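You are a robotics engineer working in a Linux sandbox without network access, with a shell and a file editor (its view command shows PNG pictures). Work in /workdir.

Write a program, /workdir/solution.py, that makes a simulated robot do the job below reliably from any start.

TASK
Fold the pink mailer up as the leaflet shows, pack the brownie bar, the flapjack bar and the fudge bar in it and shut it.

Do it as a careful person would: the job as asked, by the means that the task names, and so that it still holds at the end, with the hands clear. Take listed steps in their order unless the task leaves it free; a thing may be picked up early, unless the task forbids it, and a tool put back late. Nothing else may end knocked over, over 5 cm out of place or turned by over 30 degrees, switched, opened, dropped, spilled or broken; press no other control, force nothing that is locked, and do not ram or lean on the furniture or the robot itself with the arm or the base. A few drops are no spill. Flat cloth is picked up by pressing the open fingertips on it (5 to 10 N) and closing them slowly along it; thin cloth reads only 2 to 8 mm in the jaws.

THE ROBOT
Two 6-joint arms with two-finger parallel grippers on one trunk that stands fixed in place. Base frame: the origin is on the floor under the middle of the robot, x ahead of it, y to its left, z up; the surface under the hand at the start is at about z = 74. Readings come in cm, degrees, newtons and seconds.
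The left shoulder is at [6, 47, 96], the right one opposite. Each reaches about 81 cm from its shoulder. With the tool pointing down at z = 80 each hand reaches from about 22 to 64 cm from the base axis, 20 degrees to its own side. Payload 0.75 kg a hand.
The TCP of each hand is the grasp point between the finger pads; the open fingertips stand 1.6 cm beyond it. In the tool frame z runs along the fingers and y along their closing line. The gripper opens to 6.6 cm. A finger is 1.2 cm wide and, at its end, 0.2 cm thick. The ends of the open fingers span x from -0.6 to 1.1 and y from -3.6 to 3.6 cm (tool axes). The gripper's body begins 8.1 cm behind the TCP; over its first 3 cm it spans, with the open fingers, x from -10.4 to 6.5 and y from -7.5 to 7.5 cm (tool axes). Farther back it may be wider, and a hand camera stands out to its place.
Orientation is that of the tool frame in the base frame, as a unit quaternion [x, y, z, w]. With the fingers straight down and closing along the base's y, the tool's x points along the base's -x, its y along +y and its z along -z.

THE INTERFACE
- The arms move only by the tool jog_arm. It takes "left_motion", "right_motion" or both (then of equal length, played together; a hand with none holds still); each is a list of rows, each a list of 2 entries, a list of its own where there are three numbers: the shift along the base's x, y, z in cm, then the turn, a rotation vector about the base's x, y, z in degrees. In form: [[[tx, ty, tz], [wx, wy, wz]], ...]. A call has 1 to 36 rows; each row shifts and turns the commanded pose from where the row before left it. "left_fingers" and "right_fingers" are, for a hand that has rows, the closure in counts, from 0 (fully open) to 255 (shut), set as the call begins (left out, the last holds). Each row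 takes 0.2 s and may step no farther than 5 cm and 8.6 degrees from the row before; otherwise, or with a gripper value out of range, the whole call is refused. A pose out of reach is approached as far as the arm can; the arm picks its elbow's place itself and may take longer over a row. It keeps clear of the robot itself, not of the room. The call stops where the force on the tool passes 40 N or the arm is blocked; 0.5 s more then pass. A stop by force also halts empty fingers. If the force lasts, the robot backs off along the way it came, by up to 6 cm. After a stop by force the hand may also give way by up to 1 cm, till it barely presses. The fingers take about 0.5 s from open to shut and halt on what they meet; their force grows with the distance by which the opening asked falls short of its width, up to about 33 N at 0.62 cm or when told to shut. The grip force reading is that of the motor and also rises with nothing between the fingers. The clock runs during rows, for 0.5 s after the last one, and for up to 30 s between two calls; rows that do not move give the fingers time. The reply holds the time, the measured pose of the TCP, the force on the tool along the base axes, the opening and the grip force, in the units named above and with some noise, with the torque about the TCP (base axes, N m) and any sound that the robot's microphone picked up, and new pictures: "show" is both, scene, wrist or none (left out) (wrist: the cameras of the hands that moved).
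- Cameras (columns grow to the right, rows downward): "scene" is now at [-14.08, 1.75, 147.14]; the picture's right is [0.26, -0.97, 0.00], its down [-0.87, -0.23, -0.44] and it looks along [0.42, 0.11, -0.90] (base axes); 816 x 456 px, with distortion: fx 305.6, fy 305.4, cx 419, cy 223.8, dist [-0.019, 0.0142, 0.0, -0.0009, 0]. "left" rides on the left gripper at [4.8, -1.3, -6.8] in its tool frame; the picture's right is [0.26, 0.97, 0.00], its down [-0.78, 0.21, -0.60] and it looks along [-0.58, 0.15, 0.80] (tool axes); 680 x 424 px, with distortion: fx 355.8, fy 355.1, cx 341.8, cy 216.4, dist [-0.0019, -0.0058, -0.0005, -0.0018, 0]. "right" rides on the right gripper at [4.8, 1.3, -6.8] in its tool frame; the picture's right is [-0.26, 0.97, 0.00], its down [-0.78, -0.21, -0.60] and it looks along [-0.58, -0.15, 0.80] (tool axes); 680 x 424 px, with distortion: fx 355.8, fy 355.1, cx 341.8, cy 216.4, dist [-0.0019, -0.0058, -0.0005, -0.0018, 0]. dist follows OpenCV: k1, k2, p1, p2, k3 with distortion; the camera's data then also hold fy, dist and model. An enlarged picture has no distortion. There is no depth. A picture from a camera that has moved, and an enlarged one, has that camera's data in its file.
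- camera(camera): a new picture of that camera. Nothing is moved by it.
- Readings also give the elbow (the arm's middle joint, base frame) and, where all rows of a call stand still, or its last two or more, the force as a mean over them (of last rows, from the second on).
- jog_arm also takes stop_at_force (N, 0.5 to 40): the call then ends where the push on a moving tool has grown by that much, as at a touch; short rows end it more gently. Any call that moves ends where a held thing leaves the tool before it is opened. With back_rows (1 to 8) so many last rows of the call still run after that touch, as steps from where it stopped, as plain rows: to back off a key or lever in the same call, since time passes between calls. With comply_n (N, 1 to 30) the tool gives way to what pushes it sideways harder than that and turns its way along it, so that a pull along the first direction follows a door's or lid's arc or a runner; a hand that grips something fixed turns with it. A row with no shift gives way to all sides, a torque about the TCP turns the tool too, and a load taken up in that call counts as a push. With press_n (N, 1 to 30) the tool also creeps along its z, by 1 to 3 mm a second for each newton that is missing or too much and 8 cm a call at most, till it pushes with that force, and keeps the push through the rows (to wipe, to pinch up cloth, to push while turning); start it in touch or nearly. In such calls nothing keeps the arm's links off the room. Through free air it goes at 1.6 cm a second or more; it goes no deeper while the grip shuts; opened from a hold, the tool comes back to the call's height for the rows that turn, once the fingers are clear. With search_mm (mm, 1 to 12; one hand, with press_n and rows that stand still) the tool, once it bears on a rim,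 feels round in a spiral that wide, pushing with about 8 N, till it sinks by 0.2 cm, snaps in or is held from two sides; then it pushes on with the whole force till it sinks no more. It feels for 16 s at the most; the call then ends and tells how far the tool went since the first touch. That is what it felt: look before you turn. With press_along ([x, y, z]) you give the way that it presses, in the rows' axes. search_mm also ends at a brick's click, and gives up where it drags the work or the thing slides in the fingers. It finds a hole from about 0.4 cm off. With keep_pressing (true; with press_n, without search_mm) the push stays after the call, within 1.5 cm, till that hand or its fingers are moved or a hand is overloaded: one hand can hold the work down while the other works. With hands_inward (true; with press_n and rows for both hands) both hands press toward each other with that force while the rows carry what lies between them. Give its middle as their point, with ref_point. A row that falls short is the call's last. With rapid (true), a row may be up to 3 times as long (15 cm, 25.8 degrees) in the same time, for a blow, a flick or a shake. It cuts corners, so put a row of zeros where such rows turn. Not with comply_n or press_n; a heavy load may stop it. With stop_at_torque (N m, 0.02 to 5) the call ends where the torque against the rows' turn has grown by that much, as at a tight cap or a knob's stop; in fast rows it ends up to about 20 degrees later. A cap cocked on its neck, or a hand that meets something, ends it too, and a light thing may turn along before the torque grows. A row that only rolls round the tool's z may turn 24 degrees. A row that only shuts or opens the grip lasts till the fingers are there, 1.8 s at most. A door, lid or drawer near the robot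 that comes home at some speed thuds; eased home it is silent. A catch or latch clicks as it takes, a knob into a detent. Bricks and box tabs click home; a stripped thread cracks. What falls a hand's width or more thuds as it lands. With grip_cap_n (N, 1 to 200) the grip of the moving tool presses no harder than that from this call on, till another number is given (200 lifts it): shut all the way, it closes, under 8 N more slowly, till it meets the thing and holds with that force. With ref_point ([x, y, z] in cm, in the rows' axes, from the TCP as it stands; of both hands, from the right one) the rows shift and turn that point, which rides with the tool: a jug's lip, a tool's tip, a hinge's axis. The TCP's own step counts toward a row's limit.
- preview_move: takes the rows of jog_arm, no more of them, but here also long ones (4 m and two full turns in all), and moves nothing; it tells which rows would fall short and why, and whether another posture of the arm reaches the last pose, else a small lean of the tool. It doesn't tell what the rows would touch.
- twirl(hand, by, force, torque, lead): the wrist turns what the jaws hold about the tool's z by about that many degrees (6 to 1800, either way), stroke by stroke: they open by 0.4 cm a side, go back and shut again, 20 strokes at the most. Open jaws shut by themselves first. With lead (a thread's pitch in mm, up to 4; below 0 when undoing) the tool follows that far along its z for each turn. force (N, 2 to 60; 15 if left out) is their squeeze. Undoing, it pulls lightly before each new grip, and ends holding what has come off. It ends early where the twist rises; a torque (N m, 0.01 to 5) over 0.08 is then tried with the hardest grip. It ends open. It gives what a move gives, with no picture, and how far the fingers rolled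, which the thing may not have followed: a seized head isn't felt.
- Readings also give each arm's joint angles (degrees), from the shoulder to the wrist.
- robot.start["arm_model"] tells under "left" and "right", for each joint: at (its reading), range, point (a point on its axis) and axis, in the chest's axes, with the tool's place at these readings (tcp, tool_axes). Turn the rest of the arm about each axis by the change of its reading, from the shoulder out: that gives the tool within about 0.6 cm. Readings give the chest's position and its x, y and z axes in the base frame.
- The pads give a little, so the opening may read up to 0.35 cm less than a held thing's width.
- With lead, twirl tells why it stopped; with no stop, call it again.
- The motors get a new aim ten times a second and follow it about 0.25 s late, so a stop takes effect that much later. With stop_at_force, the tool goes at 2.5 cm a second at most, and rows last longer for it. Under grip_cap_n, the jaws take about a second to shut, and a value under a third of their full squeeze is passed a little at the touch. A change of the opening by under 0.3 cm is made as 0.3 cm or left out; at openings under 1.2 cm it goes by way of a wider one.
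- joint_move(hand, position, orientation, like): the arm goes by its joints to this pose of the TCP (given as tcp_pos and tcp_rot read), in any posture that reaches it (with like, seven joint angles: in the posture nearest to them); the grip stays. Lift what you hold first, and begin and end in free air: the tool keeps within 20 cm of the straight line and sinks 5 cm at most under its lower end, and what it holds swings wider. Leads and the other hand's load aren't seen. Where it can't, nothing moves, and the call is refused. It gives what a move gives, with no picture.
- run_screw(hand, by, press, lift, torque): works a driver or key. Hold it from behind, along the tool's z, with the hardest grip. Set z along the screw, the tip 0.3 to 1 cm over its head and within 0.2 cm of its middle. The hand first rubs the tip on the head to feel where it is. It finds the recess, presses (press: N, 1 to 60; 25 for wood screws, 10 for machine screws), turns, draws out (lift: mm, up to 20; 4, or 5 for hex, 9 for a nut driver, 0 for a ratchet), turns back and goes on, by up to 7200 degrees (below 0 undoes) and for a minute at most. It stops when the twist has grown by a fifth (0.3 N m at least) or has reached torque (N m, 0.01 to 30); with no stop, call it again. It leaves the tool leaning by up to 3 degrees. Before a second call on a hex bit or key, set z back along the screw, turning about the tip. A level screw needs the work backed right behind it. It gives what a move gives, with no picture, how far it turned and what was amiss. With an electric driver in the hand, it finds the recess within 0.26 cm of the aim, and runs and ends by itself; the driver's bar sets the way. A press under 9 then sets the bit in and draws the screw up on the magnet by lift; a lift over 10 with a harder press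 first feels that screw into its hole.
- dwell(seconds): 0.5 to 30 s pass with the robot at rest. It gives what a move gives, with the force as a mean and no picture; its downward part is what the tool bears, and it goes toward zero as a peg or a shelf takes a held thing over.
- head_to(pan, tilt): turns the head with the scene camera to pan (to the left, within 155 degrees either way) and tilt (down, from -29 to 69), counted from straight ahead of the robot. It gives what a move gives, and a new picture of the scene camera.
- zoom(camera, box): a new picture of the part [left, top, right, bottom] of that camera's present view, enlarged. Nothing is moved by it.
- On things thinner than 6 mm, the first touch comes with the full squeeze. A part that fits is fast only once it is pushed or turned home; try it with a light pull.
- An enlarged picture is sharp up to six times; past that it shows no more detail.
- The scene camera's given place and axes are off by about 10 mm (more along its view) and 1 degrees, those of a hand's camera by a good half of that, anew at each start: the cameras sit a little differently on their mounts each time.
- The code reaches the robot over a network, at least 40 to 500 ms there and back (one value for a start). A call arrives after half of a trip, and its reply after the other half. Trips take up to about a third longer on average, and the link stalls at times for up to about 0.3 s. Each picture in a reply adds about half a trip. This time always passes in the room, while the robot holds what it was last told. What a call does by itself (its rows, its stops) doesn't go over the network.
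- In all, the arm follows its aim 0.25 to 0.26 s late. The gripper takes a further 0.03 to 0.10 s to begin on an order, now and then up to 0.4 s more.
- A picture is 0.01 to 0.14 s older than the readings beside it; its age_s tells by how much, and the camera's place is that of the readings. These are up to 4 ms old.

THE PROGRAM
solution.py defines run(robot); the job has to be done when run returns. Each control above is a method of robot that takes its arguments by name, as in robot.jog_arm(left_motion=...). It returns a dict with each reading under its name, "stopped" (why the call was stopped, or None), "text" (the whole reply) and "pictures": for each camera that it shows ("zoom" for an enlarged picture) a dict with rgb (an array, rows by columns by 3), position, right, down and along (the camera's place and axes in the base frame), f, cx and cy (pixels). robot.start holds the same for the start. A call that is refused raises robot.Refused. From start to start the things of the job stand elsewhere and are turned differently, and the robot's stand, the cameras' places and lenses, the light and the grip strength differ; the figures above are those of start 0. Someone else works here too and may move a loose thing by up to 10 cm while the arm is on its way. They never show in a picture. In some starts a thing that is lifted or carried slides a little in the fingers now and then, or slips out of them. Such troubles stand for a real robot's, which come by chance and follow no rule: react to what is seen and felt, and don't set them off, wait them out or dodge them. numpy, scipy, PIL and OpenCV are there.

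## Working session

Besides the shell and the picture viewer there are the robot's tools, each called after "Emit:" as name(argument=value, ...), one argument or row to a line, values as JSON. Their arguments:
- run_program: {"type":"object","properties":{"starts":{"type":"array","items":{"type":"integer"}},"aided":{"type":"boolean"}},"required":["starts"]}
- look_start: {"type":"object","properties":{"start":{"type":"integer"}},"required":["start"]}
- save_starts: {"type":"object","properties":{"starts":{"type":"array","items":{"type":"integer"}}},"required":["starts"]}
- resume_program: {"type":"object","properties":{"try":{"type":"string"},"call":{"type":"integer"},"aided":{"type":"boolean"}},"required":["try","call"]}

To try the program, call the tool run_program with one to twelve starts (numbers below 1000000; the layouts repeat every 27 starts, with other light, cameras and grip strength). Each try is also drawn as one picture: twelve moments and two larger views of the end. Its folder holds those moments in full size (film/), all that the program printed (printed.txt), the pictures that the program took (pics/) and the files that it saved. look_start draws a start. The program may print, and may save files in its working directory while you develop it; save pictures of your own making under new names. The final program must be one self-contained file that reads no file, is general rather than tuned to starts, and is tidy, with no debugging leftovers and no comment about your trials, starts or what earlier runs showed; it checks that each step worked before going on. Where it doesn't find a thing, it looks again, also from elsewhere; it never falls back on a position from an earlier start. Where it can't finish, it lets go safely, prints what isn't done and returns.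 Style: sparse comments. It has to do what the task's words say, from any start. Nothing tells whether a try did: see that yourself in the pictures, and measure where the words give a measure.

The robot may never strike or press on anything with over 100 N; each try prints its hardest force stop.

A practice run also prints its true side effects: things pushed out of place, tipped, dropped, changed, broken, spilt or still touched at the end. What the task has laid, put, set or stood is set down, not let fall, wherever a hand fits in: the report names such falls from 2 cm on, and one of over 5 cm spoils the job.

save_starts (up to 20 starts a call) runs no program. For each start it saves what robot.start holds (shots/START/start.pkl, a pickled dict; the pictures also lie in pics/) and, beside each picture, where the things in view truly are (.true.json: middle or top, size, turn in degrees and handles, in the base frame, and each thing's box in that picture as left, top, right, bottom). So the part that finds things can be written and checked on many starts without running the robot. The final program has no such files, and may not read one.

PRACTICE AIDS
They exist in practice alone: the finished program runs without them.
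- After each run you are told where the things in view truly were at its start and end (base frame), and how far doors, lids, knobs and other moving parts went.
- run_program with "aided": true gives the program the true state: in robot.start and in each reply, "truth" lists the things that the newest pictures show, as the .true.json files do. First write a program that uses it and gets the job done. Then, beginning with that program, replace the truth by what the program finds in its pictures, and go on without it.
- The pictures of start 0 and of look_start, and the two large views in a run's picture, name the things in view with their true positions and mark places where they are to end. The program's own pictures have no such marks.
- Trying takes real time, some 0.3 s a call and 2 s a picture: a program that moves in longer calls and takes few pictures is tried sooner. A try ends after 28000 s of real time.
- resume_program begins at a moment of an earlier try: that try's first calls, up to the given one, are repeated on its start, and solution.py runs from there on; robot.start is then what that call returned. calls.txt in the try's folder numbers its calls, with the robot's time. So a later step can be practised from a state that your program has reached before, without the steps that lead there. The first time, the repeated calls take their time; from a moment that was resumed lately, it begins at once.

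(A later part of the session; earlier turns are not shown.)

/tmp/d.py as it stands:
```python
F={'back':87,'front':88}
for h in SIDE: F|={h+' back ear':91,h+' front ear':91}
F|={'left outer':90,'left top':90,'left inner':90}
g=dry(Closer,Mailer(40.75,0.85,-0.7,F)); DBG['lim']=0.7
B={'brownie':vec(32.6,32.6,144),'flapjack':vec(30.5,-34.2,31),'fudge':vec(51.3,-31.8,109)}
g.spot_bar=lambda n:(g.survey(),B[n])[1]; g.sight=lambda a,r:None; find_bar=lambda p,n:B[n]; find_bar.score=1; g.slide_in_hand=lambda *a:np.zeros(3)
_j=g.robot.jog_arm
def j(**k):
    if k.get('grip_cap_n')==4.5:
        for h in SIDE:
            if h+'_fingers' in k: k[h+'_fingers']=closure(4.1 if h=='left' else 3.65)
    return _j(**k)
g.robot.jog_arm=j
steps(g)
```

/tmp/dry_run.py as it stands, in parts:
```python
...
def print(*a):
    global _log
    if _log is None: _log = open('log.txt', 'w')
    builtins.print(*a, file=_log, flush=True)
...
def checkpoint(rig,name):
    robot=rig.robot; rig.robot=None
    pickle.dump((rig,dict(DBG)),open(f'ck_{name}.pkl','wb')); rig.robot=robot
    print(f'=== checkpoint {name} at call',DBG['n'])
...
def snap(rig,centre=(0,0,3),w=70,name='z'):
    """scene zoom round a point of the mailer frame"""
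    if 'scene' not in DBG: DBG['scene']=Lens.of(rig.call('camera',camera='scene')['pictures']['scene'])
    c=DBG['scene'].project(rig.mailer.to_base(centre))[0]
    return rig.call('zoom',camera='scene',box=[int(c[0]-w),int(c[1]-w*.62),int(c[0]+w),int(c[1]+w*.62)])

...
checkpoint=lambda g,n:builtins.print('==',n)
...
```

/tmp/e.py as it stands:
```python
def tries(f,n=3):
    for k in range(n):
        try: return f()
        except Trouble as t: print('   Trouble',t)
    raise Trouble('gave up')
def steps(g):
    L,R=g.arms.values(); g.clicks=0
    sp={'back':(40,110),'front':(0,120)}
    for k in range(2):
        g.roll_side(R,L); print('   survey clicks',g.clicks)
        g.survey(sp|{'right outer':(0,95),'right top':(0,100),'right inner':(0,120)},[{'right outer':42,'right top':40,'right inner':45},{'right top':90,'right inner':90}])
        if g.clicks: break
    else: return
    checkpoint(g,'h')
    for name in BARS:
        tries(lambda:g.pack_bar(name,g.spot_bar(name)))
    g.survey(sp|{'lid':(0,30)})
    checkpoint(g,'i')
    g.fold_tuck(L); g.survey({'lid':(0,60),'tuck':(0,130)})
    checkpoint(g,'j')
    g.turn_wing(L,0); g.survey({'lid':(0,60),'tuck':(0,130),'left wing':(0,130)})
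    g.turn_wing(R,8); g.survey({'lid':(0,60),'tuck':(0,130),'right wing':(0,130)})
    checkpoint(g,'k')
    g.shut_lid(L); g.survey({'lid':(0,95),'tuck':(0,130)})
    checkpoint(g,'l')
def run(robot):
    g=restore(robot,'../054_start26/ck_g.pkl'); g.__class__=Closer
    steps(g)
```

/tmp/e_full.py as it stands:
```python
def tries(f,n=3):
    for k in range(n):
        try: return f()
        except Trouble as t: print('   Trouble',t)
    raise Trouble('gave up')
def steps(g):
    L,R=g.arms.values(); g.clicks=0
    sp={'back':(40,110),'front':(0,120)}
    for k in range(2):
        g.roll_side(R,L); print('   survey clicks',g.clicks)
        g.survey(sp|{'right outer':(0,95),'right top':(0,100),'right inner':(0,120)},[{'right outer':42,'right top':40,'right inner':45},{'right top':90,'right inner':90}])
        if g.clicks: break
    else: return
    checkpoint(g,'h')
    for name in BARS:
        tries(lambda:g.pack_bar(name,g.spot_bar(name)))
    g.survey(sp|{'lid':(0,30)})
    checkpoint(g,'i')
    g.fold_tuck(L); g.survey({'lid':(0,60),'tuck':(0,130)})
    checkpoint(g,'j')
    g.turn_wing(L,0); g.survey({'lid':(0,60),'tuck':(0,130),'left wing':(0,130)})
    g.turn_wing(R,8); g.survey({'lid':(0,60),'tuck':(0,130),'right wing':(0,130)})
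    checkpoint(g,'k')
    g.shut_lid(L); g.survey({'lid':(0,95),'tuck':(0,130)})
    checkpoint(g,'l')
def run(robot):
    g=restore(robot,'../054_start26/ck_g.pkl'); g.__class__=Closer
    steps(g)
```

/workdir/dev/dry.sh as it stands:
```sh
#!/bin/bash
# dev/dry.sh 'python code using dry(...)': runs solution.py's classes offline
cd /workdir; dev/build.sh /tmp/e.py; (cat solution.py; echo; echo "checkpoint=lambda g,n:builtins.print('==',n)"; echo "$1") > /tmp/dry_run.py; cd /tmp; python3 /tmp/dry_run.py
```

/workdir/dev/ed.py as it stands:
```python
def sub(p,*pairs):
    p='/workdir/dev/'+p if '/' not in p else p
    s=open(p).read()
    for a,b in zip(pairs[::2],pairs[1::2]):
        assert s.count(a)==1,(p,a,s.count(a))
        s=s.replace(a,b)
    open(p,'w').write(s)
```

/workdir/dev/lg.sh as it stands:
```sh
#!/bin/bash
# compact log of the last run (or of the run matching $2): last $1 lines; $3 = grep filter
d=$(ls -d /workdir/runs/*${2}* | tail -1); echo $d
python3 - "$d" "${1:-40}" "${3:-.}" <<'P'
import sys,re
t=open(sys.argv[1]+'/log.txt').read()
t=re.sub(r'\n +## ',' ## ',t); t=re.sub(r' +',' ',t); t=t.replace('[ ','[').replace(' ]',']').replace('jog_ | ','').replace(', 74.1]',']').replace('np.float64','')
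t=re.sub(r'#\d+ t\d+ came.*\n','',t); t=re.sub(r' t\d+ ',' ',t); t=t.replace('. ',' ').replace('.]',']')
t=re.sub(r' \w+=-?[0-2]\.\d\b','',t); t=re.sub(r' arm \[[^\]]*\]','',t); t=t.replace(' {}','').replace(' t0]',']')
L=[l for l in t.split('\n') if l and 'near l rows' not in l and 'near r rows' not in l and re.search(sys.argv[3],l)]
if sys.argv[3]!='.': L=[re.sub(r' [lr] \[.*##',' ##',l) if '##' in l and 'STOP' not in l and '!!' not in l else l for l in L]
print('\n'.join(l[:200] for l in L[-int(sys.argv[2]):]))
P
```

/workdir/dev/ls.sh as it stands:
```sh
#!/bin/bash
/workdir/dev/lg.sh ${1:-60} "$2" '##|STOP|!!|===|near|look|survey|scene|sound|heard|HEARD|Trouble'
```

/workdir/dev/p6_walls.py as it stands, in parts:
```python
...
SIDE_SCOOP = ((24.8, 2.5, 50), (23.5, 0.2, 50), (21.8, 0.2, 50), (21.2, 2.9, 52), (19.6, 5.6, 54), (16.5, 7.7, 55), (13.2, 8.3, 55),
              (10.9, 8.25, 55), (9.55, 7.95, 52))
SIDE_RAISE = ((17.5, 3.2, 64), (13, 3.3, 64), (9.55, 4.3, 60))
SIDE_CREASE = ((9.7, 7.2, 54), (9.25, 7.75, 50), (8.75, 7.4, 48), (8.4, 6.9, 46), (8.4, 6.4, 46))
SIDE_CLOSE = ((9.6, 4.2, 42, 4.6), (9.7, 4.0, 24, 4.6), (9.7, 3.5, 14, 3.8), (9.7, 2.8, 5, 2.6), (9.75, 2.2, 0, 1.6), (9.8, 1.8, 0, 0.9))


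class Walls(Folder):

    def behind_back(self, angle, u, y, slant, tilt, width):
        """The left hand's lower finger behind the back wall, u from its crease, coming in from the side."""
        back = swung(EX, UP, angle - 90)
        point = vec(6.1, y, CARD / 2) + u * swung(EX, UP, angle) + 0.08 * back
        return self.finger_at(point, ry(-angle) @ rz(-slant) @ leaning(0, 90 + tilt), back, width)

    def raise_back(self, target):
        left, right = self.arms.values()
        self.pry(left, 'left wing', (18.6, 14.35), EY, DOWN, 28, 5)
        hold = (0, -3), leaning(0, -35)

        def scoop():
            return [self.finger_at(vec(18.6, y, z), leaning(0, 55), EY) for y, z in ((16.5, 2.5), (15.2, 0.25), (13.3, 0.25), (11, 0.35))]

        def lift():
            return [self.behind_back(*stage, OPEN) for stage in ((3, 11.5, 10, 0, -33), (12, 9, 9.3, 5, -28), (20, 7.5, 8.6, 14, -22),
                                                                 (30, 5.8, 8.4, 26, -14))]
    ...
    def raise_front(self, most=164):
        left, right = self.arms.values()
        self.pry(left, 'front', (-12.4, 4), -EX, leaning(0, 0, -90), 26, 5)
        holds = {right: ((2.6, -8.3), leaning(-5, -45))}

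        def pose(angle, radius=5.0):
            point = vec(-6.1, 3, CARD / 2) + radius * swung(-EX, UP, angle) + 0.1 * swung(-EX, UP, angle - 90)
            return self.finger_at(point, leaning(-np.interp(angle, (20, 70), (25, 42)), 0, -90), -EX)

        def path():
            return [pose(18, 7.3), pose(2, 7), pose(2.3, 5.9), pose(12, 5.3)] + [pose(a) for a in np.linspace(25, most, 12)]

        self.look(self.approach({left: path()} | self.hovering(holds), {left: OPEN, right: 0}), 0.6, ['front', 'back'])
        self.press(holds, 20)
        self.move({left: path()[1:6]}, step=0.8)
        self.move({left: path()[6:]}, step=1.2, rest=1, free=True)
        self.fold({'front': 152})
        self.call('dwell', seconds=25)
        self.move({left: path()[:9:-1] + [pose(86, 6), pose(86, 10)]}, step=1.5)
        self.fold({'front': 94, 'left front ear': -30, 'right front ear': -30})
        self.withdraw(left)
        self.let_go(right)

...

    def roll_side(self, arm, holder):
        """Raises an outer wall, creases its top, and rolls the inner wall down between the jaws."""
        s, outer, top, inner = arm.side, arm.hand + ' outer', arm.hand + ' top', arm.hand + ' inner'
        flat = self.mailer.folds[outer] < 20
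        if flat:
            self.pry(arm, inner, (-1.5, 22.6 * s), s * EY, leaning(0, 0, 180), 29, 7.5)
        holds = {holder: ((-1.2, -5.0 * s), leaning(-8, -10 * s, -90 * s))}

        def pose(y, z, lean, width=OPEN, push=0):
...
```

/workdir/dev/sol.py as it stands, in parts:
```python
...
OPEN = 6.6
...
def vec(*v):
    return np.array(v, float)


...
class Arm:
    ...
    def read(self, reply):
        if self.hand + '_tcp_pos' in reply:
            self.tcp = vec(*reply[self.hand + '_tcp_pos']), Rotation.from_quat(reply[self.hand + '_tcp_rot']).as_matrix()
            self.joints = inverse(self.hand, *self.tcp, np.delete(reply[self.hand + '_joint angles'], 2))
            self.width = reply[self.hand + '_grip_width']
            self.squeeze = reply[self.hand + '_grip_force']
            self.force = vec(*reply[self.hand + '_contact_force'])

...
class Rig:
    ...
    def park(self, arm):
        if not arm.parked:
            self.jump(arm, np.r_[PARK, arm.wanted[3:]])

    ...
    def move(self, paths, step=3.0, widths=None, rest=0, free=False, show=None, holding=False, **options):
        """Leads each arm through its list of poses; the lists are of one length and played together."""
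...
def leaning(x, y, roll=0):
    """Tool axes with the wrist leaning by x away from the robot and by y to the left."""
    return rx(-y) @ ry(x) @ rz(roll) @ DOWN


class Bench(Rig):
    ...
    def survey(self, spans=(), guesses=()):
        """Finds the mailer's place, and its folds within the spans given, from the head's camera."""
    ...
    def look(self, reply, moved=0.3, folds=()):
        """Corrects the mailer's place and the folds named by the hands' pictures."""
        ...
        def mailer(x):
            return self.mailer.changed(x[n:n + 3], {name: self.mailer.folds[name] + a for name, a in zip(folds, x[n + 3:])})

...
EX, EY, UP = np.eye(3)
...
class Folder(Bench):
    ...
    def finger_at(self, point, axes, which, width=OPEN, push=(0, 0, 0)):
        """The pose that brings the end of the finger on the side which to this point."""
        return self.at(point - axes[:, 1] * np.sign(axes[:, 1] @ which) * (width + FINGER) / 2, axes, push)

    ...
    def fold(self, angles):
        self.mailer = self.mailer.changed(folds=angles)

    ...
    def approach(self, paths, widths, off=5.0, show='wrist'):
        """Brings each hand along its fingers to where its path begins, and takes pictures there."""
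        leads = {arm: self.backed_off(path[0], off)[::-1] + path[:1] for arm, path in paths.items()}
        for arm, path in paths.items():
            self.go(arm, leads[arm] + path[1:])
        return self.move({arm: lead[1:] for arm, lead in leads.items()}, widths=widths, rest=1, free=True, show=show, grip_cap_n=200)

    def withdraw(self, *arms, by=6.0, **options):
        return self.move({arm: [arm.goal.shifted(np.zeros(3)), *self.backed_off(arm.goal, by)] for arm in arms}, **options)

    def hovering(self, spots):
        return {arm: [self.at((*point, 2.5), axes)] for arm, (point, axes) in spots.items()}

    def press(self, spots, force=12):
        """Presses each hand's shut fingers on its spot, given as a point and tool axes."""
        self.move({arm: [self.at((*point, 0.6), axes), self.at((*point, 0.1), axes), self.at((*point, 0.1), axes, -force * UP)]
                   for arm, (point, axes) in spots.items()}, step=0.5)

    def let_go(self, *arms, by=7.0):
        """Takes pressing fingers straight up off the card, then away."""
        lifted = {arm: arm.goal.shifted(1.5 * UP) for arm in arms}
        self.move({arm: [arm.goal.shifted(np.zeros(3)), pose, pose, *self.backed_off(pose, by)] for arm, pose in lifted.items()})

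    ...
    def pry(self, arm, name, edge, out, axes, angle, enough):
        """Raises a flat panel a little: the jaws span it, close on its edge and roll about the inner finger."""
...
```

```bash
cd /workdir; cat dev/p2_vision.py
```

```text
# ---------------------------------------------------------------- pictures

class Lens:
    """A camera's place (its axes are right, down and along) and its projection."""

    def __init__(self, position, axes, focal, centre, dist):
        self.position, self.axes, self.focal, self.centre, self.dist = position, axes, focal, centre, dist

    @staticmethod
    def of(pic):
        axes = Rotation.from_matrix(np.c_[pic['right'], pic['down'], pic['along']]).as_matrix()
        dist = pic.get('dist')
        return Lens(vec(*pic['position']), axes, vec(pic['f'], pic.get('fy') or pic['f']),
                    vec(pic['cx'], pic['cy']), np.zeros(5) if dist is None else vec(*dist))

    def placed(self, position, axes):
        return Lens(position, axes, self.focal, self.centre, self.dist)

    def nudged(self, x):
        return self.placed(self.position + x[:3], turn(x[3:6]) @ self.axes)

    def depth(self, points):
        return (points - self.position) @ self.axes[:, 2]

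    def project(self, points):
        p = (np.atleast_2d(points) - self.position) @ self.axes
        x, y = np.clip(p[:, :2] / np.maximum(p[:, 2:], 0.5), -50, 50).T
        k1, k2, p1, p2, k3 = self.dist
        r2 = np.minimum(x * x + y * y, 3.0)
        gain = 1 + r2 * (k1 + r2 * (k2 + r2 * k3))
        bent = np.c_[x * gain + 2 * p1 * x * y + p2 * (r2 + 2 * x * x), y * gain + p1 * (r2 + 2 * y * y) + 2 * p2 * x * y]
        return bent * self.focal + self.centre

    def on_level(self, pixels, z):
        """Where the rays through these pixels meet the height z."""
        K = np.array([[self.focal[0], 0, self.centre[0]], [0, self.focal[1], self.centre[1]], [0, 0, 1]])
        xy = cv2.undistortPoints(np.asarray(pixels, float).reshape(-1, 1, 2), K, self.dist).reshape(-1, 2)
        rays = np.c_[xy, np.ones(len(xy))] @ self.axes.T
        return self.position + rays * ((z - self.position[2]) / np.minimum(rays[:, 2:], -1e-3))


def ramp(v, low, high):
    return np.clip((v - low) / (high - low), 0, 1)


class Picture:
    """A picture with maps of what looks like pink card, like wood and like the black robot."""

    def __init__(self, pic):
        self.rgb = np.asarray(pic['rgb'])
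        self.lens = Lens.of(pic)
        self.size = vec(*self.rgb.shape[1::-1])
        smooth = cv2.GaussianBlur(self.rgb.astype(np.float32), (0, 0), 0.9)
        log = np.log(smooth + 8)
        self.red, self.blue = log[..., 0] - log[..., 1], log[..., 2] - log[..., 1]
        self.bright, self.white = smooth.max(2), np.maximum(log.min(2), 4)
        magenta = self.red + self.blue
        self.pink = ramp(magenta, 0.0, 0.13) * ramp(self.blue, -0.34, -0.2) * ramp(self.bright, 55, 85)
        self.wood = ramp(-magenta, -0.08, 0.0) * np.maximum(ramp(-self.blue, 0.16, 0.26) * ramp(self.bright, 45, 70), ramp(self.bright, 120, 150))

    def inside(self, pixels, margin=3):
        return ((pixels > margin) & (pixels < self.size - 1 - margin)).all(-1)


def sample(image, pixels):
    return map_coordinates(image, [pixels[..., 1], pixels[..., 0]], order=1, mode='nearest')


def fill(shape, lens, polygons):
    mask = np.zeros(shape, np.uint8)
    for polygon in polygons:
        if lens.depth(polygon).min() > 1:
            cv2.fillPoly(mask, [np.round(lens.project(polygon) * 8).astype(np.int32)], 255, shift=3)
    return mask


def open_rim(picture, lens, mailer):
    """The rim points that should show against the table: their indices, pixels, normals and pixels to the cm."""
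    points, outward = mailer.rim(lens.position)
    along = np.roll(points, -1, 0) - points
    along = np.where(np.abs((outward * np.roll(outward, -1, 0)).sum(1, keepdims=True)) > 0.9999,
                     along, points - np.roll(points, 1, 0))
    pixels = lens.project(points)
    tangent = lens.project(points + 0.05 * along) - pixels
    normal = np.c_[-tangent[:, 1], tangent[:, 0]] / (np.linalg.norm(tangent, axis=1, keepdims=True) + 1e-9)
    normal *= np.sign((normal * (lens.project(points + 0.05 * outward) - pixels)).sum(1, keepdims=True))
    mask = fill(picture.pink.shape, lens, mailer.outlines().values())
    scale = lens.focal[0] / np.maximum(lens.depth(points), 1)
    clear = (0.3 * scale).clip(3, 12)[:, None]
    free = (sample(mask, pixels + normal * clear) == 0) & (sample(mask, pixels + normal * 2 * clear) == 0)
    index = np.flatnonzero(free & picture.inside(pixels) & (lens.depth(points) > 3))
    return index, pixels[index], normal[index], scale[index]


def find_rim(picture, lens, mailer, reach):
    """Finds the mailer's silhouette within reach (cm) of where it is expected.

    Returns the indices of the rim points that were found, their pixels, and normals as long as one over the tolerance.
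    """
    index, pixels, normal, scale = open_rim(picture, lens, mailer)
    if not len(index):
        return index, pixels, normal
    reach = (reach * scale).clip(3, 140)[:, None]
    steps = np.arange(-int(reach.max()) - 10, reach.max() + 10.1, 0.5)
    line = pixels[:, None] + steps[:, None] * normal[:, None]
    pink = uniform_filter1d(sample(picture.pink, line), 5, axis=1)
    wood = uniform_filter1d(sample(picture.wood, line) * picture.inside(line, 1), 7, axis=1)
    score = (np.roll(pink, 4, 1) - np.roll(pink, -4, 1)) * np.roll(pink, 8, 1) * np.maximum(
        np.roll(wood, -8, 1), np.roll(wood, -14, 1))
    score *= (np.abs(steps) <= reach)
    best = (score * (1 - 0.4 * np.abs(steps) / reach)).argmax(1)
    rows = np.arange(len(index))
    window = np.clip(best[:, None] + np.arange(-5, 6), 0, len(steps) - 1)
    weight = score[rows[:, None], window].clip(0) ** 2 + 1e-9
    offset = (weight * steps[window]).sum(1, keepdims=True) / weight.sum(1, keepdims=True)
    good = score[rows, best] > 0.45
    return index[good], (pixels + offset * normal)[good], (normal / np.maximum(reach / 4, 1))[good]


def agreement(picture, lens, mailer, within=0.25):
    """How many rim points show where they are expected, and how many plainly do not."""
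    _, pixels, normal, scale = open_rim(picture, lens, mailer)
    step = normal * np.maximum(within * scale, 3)[:, None]
    seen = picture.inside(pixels + step) & picture.inside(pixels - step)
    (pink_in, wood_in), (pink_out, wood_out) = ((sample(picture.pink, p) > 0.5, sample(picture.wood, p) > 0.5)
                                                for p in (pixels - step, pixels + step))
    return vec((seen & pink_in & wood_out).sum(), (seen & (wood_in & wood_out | pink_in & pink_out)).sum())


def fit_rims(pictures, model, x, prior, reaches):
    """Fits x so that the mailer's silhouette matches in all pictures.

    model(x) gives a (lens, mailer) for each picture and prior(x) further residuals. Returns x
    and the counts of the rim points that agree and that do not.
    """
    for reach in reaches:
        found = [find_rim(picture, lens, mailer, reach) for picture, (lens, mailer) in zip(pictures, model(x))]

        def residuals(x):
            miss = np.concatenate([((lens.project(mailer.rim(lens.position)[0][index]) - pixels) * normal).sum(1)
                                   for (lens, mailer), (index, pixels, normal) in zip(model(x), found)])
            return np.r_[np.sign(miss) * np.sqrt(np.log1p(miss * miss)), prior(x)]

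        x = least_squares(residuals, x, max_nfev=12, xtol=1e-4, ftol=1e-4).x
    return x, sum(agreement(picture, *view) for picture, view in zip(pictures, model(x)))


def place_mailer(picture, mailer, reaches):
    x, counts = fit_rims([picture], lambda x: [(picture.lens, mailer.changed(x))], np.zeros(3), lambda x: x / 3, reaches)
    return mailer.changed(x), counts


def search_mailer(picture, lens, mailer, yaws):
    """Searches the whole table for the place where the mailer, folded as it is, covers most pink and least wood."""
    cell, corner, shape = 0.5, vec(-10, -70), (200, 280)
    grid = np.dstack([*(np.indices(shape) * cell + corner[:, None, None]), np.full(shape, TABLE)])
    pixels = lens.project(grid.reshape(-1, 3)).reshape(*shape, 2)
    evidence = ((sample(picture.pink, pixels) - sample(picture.wood, pixels)) * picture.inside(pixels)).astype(np.float32)
    best = -np.inf, mailer
    for yaw in yaws:
        shadow = np.zeros((181, 181), np.uint8)
        for outline in Mailer(mailer.x, mailer.y, yaw, mailer.folds).outlines().values():
            rays = outline - lens.position
            cast = (lens.position + rays * (TABLE - lens.position[2]) / rays[:, 2:])[:, :2]
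            cv2.fillPoly(shadow, [np.round(((cast - vec(mailer.x, mailer.y)) / cell + 90)[:, ::-1] * 8).astype(np.int32)], 1, shift=3)
        score = cv2.filter2D(evidence, -1, shadow / np.float32(shadow.sum()), borderType=cv2.BORDER_CONSTANT)
        if score.max() > best[0]:
            best = score.max(), Mailer(*(corner + cell * vec(*np.unravel_index(score.argmax(), shape))), yaw, mailer.folds)
    return best


class Likeness:
    """Tells how well a mailer matches a picture: by the pink that it covers and by the lines along its cut edges."""

    def __init__(self, picture, blur):
        self.picture, self.lens = picture, picture.lens
        self.evidence = picture.pink - picture.wood
        image = cv2.GaussianBlur(np.log(picture.rgb.astype(np.float32) + 20), (0, 0), 0.7)
        gx, gy = (cv2.Sobel(image, -1, *d) / 8 for d in ((1, 0), (0, 1)))
        xx, xy, yy = (cv2.GaussianBlur(g.mean(2), (0, 0), 1.0) for g in (gx * gx, gx * gy, gy * gy))
        contrast = np.hypot(xx - yy, 2 * xy) + 1e-9
        white = cv2.dilate(ramp(cv2.morphologyEx(image[..., 1], cv2.MORPH_TOPHAT, np.ones((7, 7))), 0.06, 0.16), np.ones((3, 3)))
        strength = ramp(np.sqrt(contrast), 0.012, 0.04) * (cv2.erode(picture.bright, np.ones((9, 9))) > 45) * (0.6 + 2 * white) / contrast
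        self.lines = [cv2.GaussianBlur(g * strength, (0, 0), blur) * np.hypot(1, blur / 1.7) for g in (xx - yy, 2 * xy)]

    def __call__(self, mailer):
        points, along = mailer.cuts(self.lens.position)
        pixels = self.lens.project(points)
        dx, dy = (self.lens.project(points + 0.7 * along) - pixels).T
        length = np.hypot(dx, dy) + 1e-9
        line = ((dy * dy - dx * dx) * sample(self.lines[0], pixels) - 2 * dx * dy * sample(self.lines[1], pixels)) / length ** 2
        covered = fill(self.evidence.shape, self.lens, mailer.outlines().values())
        return cv2.mean(self.evidence, covered)[0] * cv2.countNonZero(covered) + 4 * (
            (line.clip(0) - 0.25) * length * self.picture.inside(pixels)).sum()


def match_folds(picture, mailer, spans):
    """Searches the mailer's place close by, and each fold within its span of angles, for the best likeness."""
    def best(candidates):
        return max(candidates, key=likeness)

    for blur, reach, wide in ((4, 1.6, True), (2, 0.6, True), (0.8, 0.2, False)):
        likeness = Likeness(picture, blur)
        for way in np.diag([1, 1, 4]):
            mailer = best(mailer.changed(way * d) for d in np.linspace(-reach, reach, 9))
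        for name, (low, high) in spans.items():
            angles = np.arange(low, high + 1, 1.5 * blur) if wide else np.clip(mailer.folds[name] + np.arange(-4, 4.1, 0.8), low, high)
            mailer = best(mailer.changed(folds={name: angle}) for angle in [mailer.folds[name], *angles])
    return mailer


def fit_label(picture, name, frame, spread):
    """Fits x so that a bar's white label matches; frame(x) gives the axes and the middle of the bar's top."""
    points, outward = rim_samples(vec(0.35 * BARS[name][0], 0.5 * BARS[name][1]) * np.array([(-1, -1), (-1, 1), (1, 1), (1, -1)]), 0.25)
    x = np.zeros(len(spread))

    def pixels(x, out):
        R, t = frame(x)
        return picture.lens.project((points + out * outward) @ R.T + t)

    def contrast(x):
        outer = pixels(x, blur)
        return ((sample(blurred, pixels(x, -blur)) - sample(blurred, outer)) * picture.inside(outer)).mean()

    scale = picture.lens.focal[0] / picture.lens.depth(frame(x)[1])
    level = np.percentile(sample(picture.white, pixels(x, -0.7)), 75)
    for blur in np.maximum((0.6, 0.25, 0.1), 1 / scale):
        blurred = cv2.GaussianBlur(ramp(picture.white, level - 0.35, level - 0.1), (0, 0), blur * scale)
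        x = minimize(lambda x: 0.01 * np.sum((x / spread) ** 2) - contrast(x), x, method='Nelder-Mead',
                     options={'initial_simplex': x + blur * np.r_[[0 * spread], np.diag(spread)], 'xatol': 0.01}).x
    return x


def find_bar(picture, name):
    """Searches the table for a white label between ends of a bar's colour. Returns its x, y and yaw, or None."""
    length, width, height = BARS[name]
    wood = min(np.median(np.r_[picture.red[(picture.blue < -0.3) & (picture.bright > 70)], 0.2]), 0.34)
    colours = {'brownie': ramp(picture.red - wood, 0.09, 0.17) * ramp(-picture.blue, 0.18, 0.28),
               'fudge': ramp(-picture.red, 0.15, 0.35), 'flapjack': ramp(-picture.blue, 0.62, 0.8)}
    cell, corner, shape = 0.35, vec(10, -66), (190, 378)
    grid = np.dstack([*(np.indices(shape) * cell + corner[:, None, None]), np.full(shape, TABLE + height)]).reshape(-1, 3)
    pixels = picture.lens.project(grid)
    seen = picture.inside(pixels) & (picture.lens.depth(grid) > 2)
    white = np.float32(sample(picture.white, pixels)).reshape(shape)
    ends = np.float32(sample(2 * colours[name] - sum(colours.values()), pixels) * seen).reshape(shape)
    offsets = np.moveaxis(np.indices((41, 41)) - 20, 0, -1) * cell
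    best = 0.0, None
    for yaw in range(0, 180, 6):
        u, v = np.moveaxis(np.abs(offsets @ rz(yaw)[:2, :2]), -1, 0)
        middle, top = (u < 0.35 * length) & (v < width / 2), (u < length / 2) & (v < width / 2)
        around = (u < length / 2) & (v < width / 2 + 0.8) & ~middle
        label, beside, colour = (cv2.filter2D(image, -1, zone / np.float32(zone.sum()))
                                 for image, zone in ((white, middle), (white, around), (ends, top & ~middle)))
        score = ramp(label - beside, 0.05, 0.7) * colour
        if score.max() > best[0]:
            best = score.max(), vec(*(corner + cell * vec(*np.unravel_index(score.argmax(), shape))), yaw)
    find_bar.score = best[0]
    if best[0] < 0.18:
        return None
    bar = best[1]
    return bar + fit_label(picture, name, lambda x: (rz(bar[2] + x[2]), vec(*(bar + x)[:2], TABLE + height)), vec(1, 1, 12))


def finger_outline():
    """Points on the silhouette of the open fingers as a hand's camera sees it, with tangents."""
    points, tangents = [], []
    for s in (1, -1):
        corners = np.array([(1.47, 1.63, -1.9), (0.75, 0.16, 1.6), (0.75, 0, 1.6), (-0.25, 0, 1.6), (-1.46, 0.32, -1.9)])
        corners[:, 1] = s * (corners[:, 1] + OPEN / 2)
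        for a, b, n in zip(corners, corners[1:], (10, 2, 8, 10)):
            points += [a + (b - a) * (k + 0.5) / n for k in range(n)]
            tangents += [s * (b - a)] * n
    return np.array(points), np.array(tangents)


def fit_mount(picture, lens):
    """Corrects a hand camera's place in its tool frame by where the open fingers show."""
    points, tangents = finger_outline()

    def expected(lens):
        pixels = lens.project(points)
        t = lens.project(points + 0.01 * tangents) - pixels
        return pixels, np.c_[-t[:, 1], t[:, 0]] / np.linalg.norm(t, axis=1, keepdims=True)

    blurred = cv2.GaussianBlur(np.log(picture.bright + 25), (0, 0), 3)
    normal = expected(lens)[1]
    shifts = np.array(list(itertools.product(np.arange(-1.8, 1.9, 0.2), repeat=3)))
    pixels = lens.project((points - shifts[:, None]).reshape(-1, 3)).reshape(len(shifts), -1, 2)
    contrast = (sample(blurred, pixels + 7 * normal) - sample(blurred, pixels - 7 * normal)).mean(1)
    x = np.r_[shifts[contrast.argmax()], 0, 0, 0]
    for reach in (16, 10, 6, 4):
        pixels, normal = expected(lens.nudged(x))
        steps = np.arange(-reach, reach + 0.1, 0.25)
        slope = np.gradient(sample(picture.bright, pixels[:, None] + steps[:, None] * normal[:, None]), axis=1)
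        slope = uniform_filter1d(slope, 5, axis=1)
        edge, seen = pixels + steps[slope.argmax(1), None] * normal, slope.max(1) > 1.2

        def residuals(x):
            return np.r_[((lens.nudged(x).project(points) - edge) * normal).sum(1)[seen] / 0.5, x[:3] / 0.5, x[3:] / 0.4]

        result = least_squares(residuals, x, loss='soft_l1', f_scale=2)
        x = result.x
    return lens.nudged(x), int((np.abs(result.fun[:-6]) < 3).sum())
```

```bash
cd /workdir
cat > /tmp/s.py <<'E'
from ed import sub
p='/workdir/dev/p6_walls.py'; s=open(p).read()
s=s[:s.index('    def roll_side(')]+'''    def beside(self, arm, y, z, lean, width=OPEN, push=0):
        """The pose with the outer finger at this place in a side wall's cross section."""
        x, back = np.interp(lean, (15, 42), (-1.8, -3.3)), np.interp(lean, (15, 42), (-18, -8))
        return self.finger_at(vec(x, y * arm.side, z), leaning(back, lean * arm.side), arm.side * EY, width, -push * UP)

    def floor_spot(self, arm):
        return {arm: ((-1.2, 5.0 * arm.side), leaning(-8, 10 * arm.side, 90 * arm.side))}

    def crease_side(self, arm, holder):
        """Raises an outer wall against the ears and bends its top in, by a push close above the crease."""
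        outer, top, inner = side_folds(arm)
        flat = self.mailer.folds[outer] < 10
        if flat:
            self.pry(arm, inner, (-1.5, 22.6 * arm.side), arm.side * EY, leaning(0, 0, 180), 29, 7.5)

        def poses(stages):
            return [self.beside(arm, *stage) for stage in stages]

        holds = self.floor_spot(holder)
        reply = self.approach({arm: poses(SIDE_SCOOP + SIDE_CREASE + SIDE_LEAVE)} | self.hovering(holds), {arm: OPEN, holder: 0}, 6)
        self.look(reply, 0.6, [inner] * flat)
        self.press(holds, 20)
        self.move({arm: poses(SIDE_SCOOP)}, step=0.9, free=True)
        self.fold({outer: 90, top: 20, inner: 20})
        self.move({arm: poses(SIDE_CREASE)}, step=0.4, rest=1)
        snap(self, (0, 6 * arm.side, 4))
        self.fold({outer: 45, top: 48, inner: 13})
        self.move({arm: poses(SIDE_LEAVE)}, step=1.5, free=True)
        self.withdraw(arm)
        self.let_go(holder, by=9)

    def close_side(self, arm, holder):
        """Rolls an inner wall down between the jaws and pushes its tabs into their slots. Tells whether they clicked."""
        outer, top, inner = side_folds(arm)

        def poses(stages):
            return [self.beside(arm, *stage) for stage in stages]

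        holds = self.floor_spot(holder)
        self.approach({arm: poses(SIDE_RAISE + SIDE_CLOSE)} | self.hovering(holds), {arm: SIDE_RAISE[0][3], holder: 0}, 6, None)
        self.press(holds, 20)
        self.move({arm: poses(SIDE_RAISE)}, step=1.2, free=True)
        self.fold({outer: 90})
        self.clicks = 0
        for width, stages in itertools.groupby(SIDE_CLOSE, lambda stage: stage[3]):
            if width == SIDE_CLOSE[-1][3]:
                self.let_go(holder, by=9)
                self.park(holder)
            self.move({arm: poses(stages)}, widths={arm: width}, step=0.8)
            self.fold({top: 90, inner: 90})
        self.move({arm: poses([(9.75, 1.8, 0, 0.6)])}, widths={arm: 0}, rest=5, grip_cap_n=20)
        snap(self, (0, 6 * arm.side, 4))
        for force in (10, 17, 24):
            if self.clicks < 2:
                self.move({arm: poses([(9.75, 1.2, 0, 0.6, force)])}, step=0.2)
        self.move({arm: poses([(10.25, 1.8, 0, 1.6)])}, widths={arm: 1.6}, grip_cap_n=200)
        self.move({arm: poses([(12, 3, 0)])}, widths={arm: OPEN})
        self.withdraw(arm, by=9)
'''
open(p,'w').write(s)
sub('p6_walls.py','''              (10.9, 8.25, 55), (9.55, 7.95, 52))
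SIDE_RAISE = ((17.5, 3.2, 64), (13, 3.3, 64), (9.55, 4.3, 60))
SIDE_CREASE = ((9.7, 7.2, 54), (9.25, 7.75, 50), (8.75, 7.4, 48), (8.4, 6.9, 46), (8.4, 6.4, 46))
''','''              (10.9, 8.3, 55), (9.7, 8.25, 52))
SIDE_CREASE = ((8, 8.2, 50), (7.4, 7.7, 48), (7.3, 7, 46), (7.3, 6.2, 46))
SIDE_LEAVE = ((7.8, 8.4, 46), (11, 11, 52), (18, 12, 58))
SIDE_RAISE = ((17.5, 3.2, 64, 4.6), (13, 3.3, 64, 4.6), (9.55, 4.3, 60, 4.6))
''','''class Walls(Folder):
''','''def side_folds(arm):
    return [f'{arm.hand} {name}' for name in ('outer', 'top', 'inner')]


class Walls(Folder):
''',"DOWN, 28, 5)","DOWN, 28, 7)","leaning(0, 0, -90), 26, 5)","leaning(0, 0, -90), 26, 7)")
E
dev/py /tmp/s.py
python3 - <<'E'
s=open('/tmp/e_full.py').read()
a=s.index('    for k in range(2):\n        g.roll_side'); b=s.index("    checkpoint(g,'h')")
s=s[:a]+'''    side=sp|{'right outer':(0,95),'right top':(0,100),'right inner':(0,120)}
    gs=[{'right outer':o,'right top':t,'right inner':i} for o in (35,45,55) for t,i in ((0,12),(48,13),(50,50))]+[{'right outer':90,'right top':90,'right inner':90}]
    for k in range(2):
        g.crease_side(R,L); g.survey(side,gs)
        if g.mailer.folds['right top']+g.mailer.folds['right inner']>40: break
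    else: return
    checkpoint(g,'g2')
    for k in range(2):
        g.close_side(R,L); print('   survey clicks',g.clicks); g.survey(side,gs)
        if g.clicks: break
    else: return
'''+s[b:]
open('/tmp/e_full.py','w').write(s)
E
cp /tmp/e_full.py /tmp/e.py; dev/dry.sh "$(cat /tmp/d.py | sed 's/^steps(g)/g.clicks=2; Closer.clicks=property(lambda s:2,lambda s,v:None); steps(g)/')" 2>&1 | cut -c1-200 | tail -40; dev/build.sh /tmp/e.py
```

```text
   near r rows pry<crease_side B87 rail/r.front ear=0.3
   near r rows pry<crease_side B87 rail/r.front ear=0.3
== g2
   near r rows close_side B87 rail/other=0.4
   near l rows let_go<close_side B87 cam/other=0.3
   survey clicks 2
== h
   bar brownie [ 32.6  32.6 144. ] [0. 0. 0.] 1 0 -12 0
   bar brownie [ 32.6  32.6 144. ] [0. 0. 0.] 1 0 -12 0
   bar fudge [ 51.3 -31.8 109. ] [0. 0. 0.] 1 180 -16 0
   bar fudge [ 51.3 -31.8 109. ] [0. 0. 0.] 1 180 -16 0
   bar flapjack [ 30.5 -34.2  31. ] [0. 0. 0.] 1 180 -12 0
   bar flapjack [ 30.5 -34.2  31. ] [0. 0. 0.] 1 180 -12 0
== i
== j
== k
   near l rows shut_lid B87 rail/tuck=0.1
== l
```

Emit:
resume_program(
  try="054_start26",
  call=295,
  aided=true,
)

```text
start 26: the program crashed; ended at 981 s after 103 calls; force stops 0; side effects: none; picture: runs/059_start26/film.png
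truly, at the start (base frame, cm): pink mailer middle [31.5, -3.0, 74.1], turned -87.0 degrees; brownie bar middle [32.6, 32.6, 74.9], turned 144.0 degrees; pink mailer inside top [31.9, -2.9, 74.2], turned -87.0 degrees; flapjack bar middle [30.5, -34.2, 74.8], turned 31.0 degrees; fudge bar middle [51.3, -31.8, 74.8], turned 109.0 degrees; pink mailer left outer wall middle [30.9, 9.8, 74.1], turned to 0.0 degrees (shut 90.0, open 0.0); pink mailer left back ear middle [40.1, 9.5, 74.1], turned to 0.0 degrees (shut 90.0, open 0.0); pink mailer left wall top middle [30.7, 13.2, 74.1], turned to 0.0 degrees (shut 90.0, open 0.0); pink mailer left inner wall middle [30.6, 16.6, 74.1], turned to 0.0 degrees (shut 90.0, open 0.0); pink mailer back wall middle [40.8, -2.5, 74.1], turned to -0.0 degrees (shut 90.0, open 0.0); pink mailer left front ear middle [21.8, 8.6, 74.1], turned to -0.0 degrees (shut 90.0, open 0.0); pink mailer left lid wing middle [49.6, 9.1, 74.1], turned to 0.0 degrees (shut 90.0, open 0.0); pink mailer right inner wall middle [32.5, -22.6, 74.1], turned to 0.0 degrees (shut 90.0, open 0.0); pink mailer right wall top middle [32.3, -19.2, 74.1], turned to 0.0 degrees (shut 90.0, open 0.0); pink mailer front wall middle [22.3, -3.4, 74.1], turned to 0.0 degrees (shut 90.0, open 0.0); pink mailer right outer wall middle [32.2, -15.7, 74.1], turned to 0.0 degrees (shut 90.0, open 0.0)
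truly, at the end (base frame, cm): pink mailer middle [41.7, 1.7, 74.1], turned -91.0 degrees; brownie bar middle [41.9, 6.6, 75.1], turned -3.0 degrees; pink mailer inside top [42.1, 1.7, 74.2], turned -91.0 degrees; flapjack bar middle [30.5, -34.2, 74.8], turned 31.0 degrees; fudge bar middle [39.5, -20.3, 74.8], turned -156.0 degrees; pink mailer right wall top middle [41.6, -7.7, 80.5], turned to 89.5 degrees (shut 90.0, open 0.0); pink mailer right front ear middle [38.2, -7.7, 77.2], turned to 89.5 degrees (shut 90.0, open 0.0); pink mailer right lid wing middle [47.9, -9.6, 86.6], turned to 0.0 degrees (shut 90.0, open 0.0); pink mailer right outer wall middle [41.6, -7.9, 77.3], turned to 89.6 degrees (shut 90.0, open 0.0); pink mailer right inner wall middle [41.6, -7.5, 77.4], turned to 90.9 degrees (shut 90.0, open 0.0); pink mailer front wall middle [35.5, 1.7, 77.3], turned to 89.0 degrees (shut 90.0, open 0.0); pink mailer lid middle [48.0, 1.6, 86.5], turned to -0.0 degrees (shut 90.0, open 0.0); pink mailer back wall middle [47.9, 1.6, 77.3], turned to 89.0 degrees (shut 90.0, open 0.0); pink mailer tuck flap middle [48.2, 1.6, 95.4], turned to 0.1 degrees (shut 90.0, open 0.0); pink mailer left wall top middle [41.8, 11.0, 80.5], turned to 87.6 degrees (shut 90.0, open 0.0); pink mailer left front ear middle [38.4, 11.1, 77.2], turned to 89.5 degrees (shut 90.0, open 0.0)
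truly, parts that move: pink mailer left outer wall turns from 90 (shut) to 0 (open) degrees: 0 at the start, 0 to 89.6 on the way, 89.6 at the end; pink mailer left back ear turns from 90 (shut) to 0 (open) degrees: 0 at the start, 0 to 89.5 on the way, 89.5 at the end; pink mailer left wall top turns from 90 (shut) to 0 (open) degrees: 0 at the start, 0 to 87.7 on the way, 87.6 at the end; pink mailer left inner wall turns from 90 (shut) to 0 (open) degrees: 0 at the start, 0 to 92.5 on the way, 92.2 at the end; pink mailer back wall turns from 90 (shut) to 0 (open) degrees: -0 at the start, -0 to 89 on the way, 89 at the end; pink mailer left front ear turns from 90 (shut) to 0 (open) degrees: -0 at the start, -0 to 89.5 on the way, 89.5 at the end; pink mailer left lid wing turns from 90 (shut) to 0 (open) degrees: 0 at the start, 0 to 1.7 on the way, 1.7 at the end; pink mailer right inner wall turns from 90 (shut) to 0 (open) degrees: 0 at the start, 0 to 105.5 on the way, 90.9 at the end
Traceback (most recent call last):
  File "solution.py", line 1641, in run
    steps(g)
    ~~~~~^^^
  File "solution.py", line 1629, in steps
    tries(lambda:g.pack_bar(name,g.spot_bar(name)))
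    ~~~~~^^^^^^^^^^^^^^^^^^^^^^^^^^^^^^^^^^^^^^^^^^
  File "solution.py", line 1612, in tries
    raise Trouble('gave up')
sol_dbg.Trouble: gave up
```

```bash
cd /workdir; dev/ls.sh 70 | cut -c1-220; dev/lg.sh 30 | cut -c1-200
```

```text
/workdir/runs/059_start26
#298 ## [[41.4, 0.7] 0] F=88 B=87 rfe=90 rbe=90 lt=88
 look [0.08 -0.16 -0.24] [23 0] {'right inner': (0.4)} [40.83 0.69 -0.93]
#299 ## [[41.4, 0.7] 0] F=88 B=87 rfe=90 rbe=90 li=92
 look [-0.03 -0 -0] [27 1] [40.8 0.69 -0.94]
#304 ## [[41.8, 1.1] -1] F=88 B=87 rfe=90 rbe=90 li=92 ri=7.3
 look [0.29 0.37 0.03] [19 0] {'right inner': (6.3)} [41.09 1.06 -0.9]
#305 ## [[41.8, 1.1] -1] F=88 B=87 rfe=90 rbe=90 li=92 ri=7.3
 look [0.15 0 -0.25] [32 1] [41.24 1.06 -1.15]
#310 ## [[41.8, 0.9] -1] F=88 B=87 rfe=90 rbe=90 li=92 ri=12
 look [0.1 -0.17 -0.5] [20 0] {'right inner': (12.0)} [41.33 0.89 -1.65]
#316 ## [[41.8, 0.9] -1] F=88 B=87 lfe=90 lbe=90 lo=90 lt=88 li=92 ri=12
 look [-0.06 -0.15 0.43] [41 0] {'right inner': (12.7)} [41.28 0.73 -1.22]
#320 zoom ## [[41.8, 0.9] -1] F=88 B=87 lfe=90 rfe=90 lbe=90 lo=90 lt=88 li=92 ro=90 rt=71 ri=30
#326 zoom ## [[41.7, 1.1] -1] lfe=90 lbe=90 lo=90 lt=88 li=92 rt=36 ri=15
 survey [41.04 1.25 -1.1] off [-0.66 0.15 -0.1] (249, 12) B:88 F:88 ro:42 rt:47 ri:11
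=== checkpoint g2 at call 326
#334 r [-1.83 -8.31 3] e[-0.03 0.02 0.08] F[2 5 1] w2.48/2 STOP stopped in row 3 (right hand): the held thing left the tool; the commanded pose is now the
 near r jump regain<move<_dbg_move B88 fing/r.outer=0.0 fing/r.inner=0.0 fing/r.front fing/r.top=0.0 rail/other=0.1
 near l jump regain<move<_dbg_move B88 cam/other=-0.3 fing/table=-0.0 fing/l.inner=0.0 fing/l.top=0.0 fing/l.front fing/l.outer=0.4 fing/l.ba
#344 zoom ## [[41.8, 1.8, 74.2] -1 t1] F=88 B=87 lfe=90 rfe=90 rbe=90 li=92 ro=90 rt=75 ri=106
#345 r [-1.89 -8.68 2.02] e[-0.09 0.69 0.82] F[-7 -7 22] w0.58/20 heard:click, click HEARD heard: click, click
 survey clicks 2
#350 zoom ## [[41.7, 1.7] -1] lfe=90 lbe=90 lo=90 lt=88 li=92 rt=90
 survey [40.98 1.71 -0.99] off [-0.72 0.01 0.01] (243, 7) B:89 F:90 ro:90 rt:1 ri:6
=== checkpoint h at call 350
#351 head ## [[41.7, 1.7] -1] lfe=90 lbe=90 lo=90 lt=88 li=92 rt=90
#354 ## [[41.7, 1.7] -1] F=89 B=89 lfe=90 lbe=90 lo=90 lt=88 li=92
#355 ## [[41.7, 1.7] -1] F=89 B=89 lfe=90 rfe=90 lbe=90 lo=90 lt=88 li=92
#360 ## [[41.7, 1.7] -1] F=89 B=89 lfe=90 lbe=90 lo=90 lt=88 li=92 rt=90
#367 head ## [[41.7, 1.7] -1] lfe=90 lo=90 lt=88 rt=90
#370 ## [[41.7, 1.7] -1] F=89 B=89 rfe=90 ro=90 rt=90 ri=91
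#371 ## [[41.7, 1.7] -1] F=89 B=89 rfe=90 ro=90 rt=90 ri=91
 Trouble the fudge bar has moved
#374 head ## [[41.7, 1.7] -1] lfe=90 lo=90 lt=88 rt=90
#376 ## [[41.7, 1.7] -1] B=89 lfe=90 rfe=90 lo=90 lt=88 ro=90 rt=90 ri=91
#377 ## [[41.7, 1.7] -1] F=89 B=89 lfe=90 rfe=90 lt=88 ro=90 rt=90 ri=91
#381 ## [[41.7, 1.7] -1] F=89 B=89 rfe=90 lt=88 li=92 ro=90 rt=90 ri=91
 Trouble the fudge bar slid in the fingers
#387 head ## [[41.7, 1.7] -1] lfe=90 rfe=90 lo=90 lt=88 ro=90 rt=90 ri=91
#389 ## [[41.7, 1.7] -1] F=89 B=89 rfe=90 lt=88 li=92 ro=90 rt=90 ri=91
#390 ## [[41.7, 1.7] -1] F=89 B=89 lfe=90 rfe=90 li=92 ro=90 rt=90 ri=91
#394 ## [[41.7, 1.7] -1] F=89 B=89 rfe=90 lt=88 li=92 ro=90 rt=90 ri=91
 Trouble the fudge bar slid in the fingers
/workdir/runs/059_start26
#374 head ## [[41.7, 1.7] -1] lfe=90 lo=90 lt=88 rt=90
#376 r [7.68 -44.33 7.97] e[-0.06 -0.1 -0.05] F[1 1 4] w6.56/0 ## [[41.7, 1.7] -1] B=89 lfe=90 rfe=90 lo=90 lt=88 ro=90 rt=90 ri=91
 bar fudge [47.29 -41.13 107.81] [-0.05 -0.34 -0.47] 0.71 180 -12 0
#377 r [6.99 -42.49 2.83] e[-0.05 0.24 0.03] F[2 -1 5] w6.56/0 ## [[41.7, 1.7] -1] F=89 B=89 lfe=90 rfe=90 lt=88 ro=90 rt=90 ri=91
 bar fudge [47.26 -41.05 107.97] [-0.03 0.08 0.16] 0.45 180 -12 0
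#378 r [6.64 -42.41 0.47] e[-0.37 0.23 -0.13] F[-4 -2 3] w6.56/0
#379 r [6.73 -42.42 0.38] e[-0.28 0.23 -0.22] F[2 1 3] w3.42/6
#380 r [6.88 -42.27 3.6] e[-0.13 0.38 -0] F[-1 -0 -8] w3.42/6
#381 r [-0.34 -5.23 9.1] e[-0.04 -0 -0.2] F[-8 -16 1] w3.42/6 ## [[41.7, 1.7] -1] F=89 B=89 rfe=90 lt=88 li=92 ro=90 rt=90 ri=91
 in hand [-1.01 -0.14 -12.92]
#382 r [-1.86 -21.92 1.26] e[0.14 0.08 -0.14] F[1 1 4] w3.42/7
#383 r [-1.93 -21.95 0.45] e[0.07 0.05 -0.15] F[1 2 4] w3.42/6
#384 r [-1.84 -22.13 0.4] e[0.16 -0.13 -0.2] F[-1 0 4] w4.11/0
#385 r [-3.53 -22.79 9.56] e[0.17 -0 0.16] F[6 6 -5] w4.11/0
 Trouble the fudge bar slid in the fingers
#387 head ## [[41.7, 1.7] -1] lfe=90 rfe=90 lo=90 lt=88 ro=90 rt=90 ri=91
#389 r [0.38 -20.8 8.03] e[0.03 -0.17 0.02] F[-5 -4 2] w6.60/0 ## [[41.7, 1.7] -1] F=89 B=89 rfe=90 lt=88 li=92 ro=90 rt=90 ri=91
 bar fudge [39.1 -19.99 23.88] [-0.1 -0.26 -0.58] 0.67 0 -12 0
#390 r [-1.22 -21.6 2.8] e[0.29 0.13 -0] F[2 -0 4] w6.60/0 ## [[41.7, 1.7] -1] F=89 B=89 lfe=90 rfe=90 li=92 ro=90 rt=90 ri=91
 bar fudge [39.01 -20.07 23.69] [-0.09 -0.08 -0.19] 0.53 0 -12 0
#391 r [-1.77 -21.8 0.64] e[-0.17 0.02 0.04] F[3 -0 4] w6.60/0
#392 r [-1.9 -21.86 0.4] e[-0.3 -0.05 -0.2] F[2 -0 2] w3.43/4
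#393 r [-1.89 -21.64 3.7] e[-0.3 0.17 0.1] F[-1 -1 -8] w3.43/4
#394 r [-0.57 -5.2 9.16] e[-0.27 0.02 -0.14] F[-9 -16 -0] w3.43/4 ## [[41.7, 1.7] -1] F=89 B=89 rfe=90 lt=88 li=92 ro=90 rt=90 ri=91
 in hand [-0.96 -0.17 -14.13]
#395 r [-2.07 -22.19 1.42] e[-0.07 -0.19 0.02] F[2 1 4] w3.43/5
#396 r [-2.31 -22.18 0.4] e[-0.31 -0.18 -0.2] F[-1 1 4] w3.43/5
#397 r [-2.35 -22.15 0.39] e[-0.35 -0.15 -0.21] F[-1 0 2] w4.15/0
#398 r [-3.79 -22.91 9.67] e[-0.1 -0.12 0.27] F[8 6 -4] w4.15/0
 Trouble the fudge bar slid in the fingers
```

```bash
cd /workdir/runs/059_start26; ls pics | grep -v json | tr '\n' ' '; grep -n "in hand\|bar " log.txt | cut -c1-120; python3 - <<'E'
import cv2,glob,numpy as np
f=sorted(glob.glob('pics/*left.png'))[-1:]+sorted(glob.glob('pics/*right.png'))[-3:]
print(f)
I=[cv2.imread(x) for x in f]
cv2.imwrite('/tmp/m.png',np.vstack([np.hstack(I[:2]),np.hstack(I[2:])]))
E
```

```text
353_zoom.png 356_right.png 357_right.png 362_right.png 363_right.png 369_right.png 375_left.png 375_right.png 379_zoom.png 386_zoom.png 404_zoom.png 411_zoom.png 412_scene.png 415_left.png 416_left.png 421_left.png 428_scene.png 431_right.png 432_right.png 435_scene.png 437_right.png 438_right.png 442_right.png 448_scene.png 450_right.png 451_right.png 455_right.png 77:   bar brownie [ 32.19  32.51 143.54] [-0.06  0.09  0.02] 0.85 0 -12 0
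80:   bar brownie [ 31.94  32.7  144.93] [-0.25  0.19  1.39] 0.4 0 -12 0
87:   in hand [-0.42 -0.39  1.41]
97:   bar fudge [ 50.49 -31.73 107.96] [-0.05 -0.23 -0.37] 0.78 180 -16 0
101:   Trouble the fudge bar has moved
106:   bar fudge [ 47.29 -41.13 107.81] [-0.05 -0.34 -0.47] 0.71 180 -12 0
109:   bar fudge [ 47.26 -41.05 107.97] [-0.03  0.08  0.16] 0.45 180 -12 0
115:   in hand [ -1.01  -0.14 -12.92]
120:   Trouble the fudge bar slid in the fingers
125:   bar fudge [ 39.1  -19.99  23.88] [-0.1  -0.26 -0.58] 0.67 0 -12 0
128:   bar fudge [ 39.01 -20.07  23.69] [-0.09 -0.08 -0.19] 0.53 0 -12 0
134:   in hand [ -0.96  -0.17 -14.13]
139:   Trouble the fudge bar slid in the fingers
['pics/421_left.png', 'pics/450_right.png', 'pics/451_right.png', 'pics/455_right.png']
```

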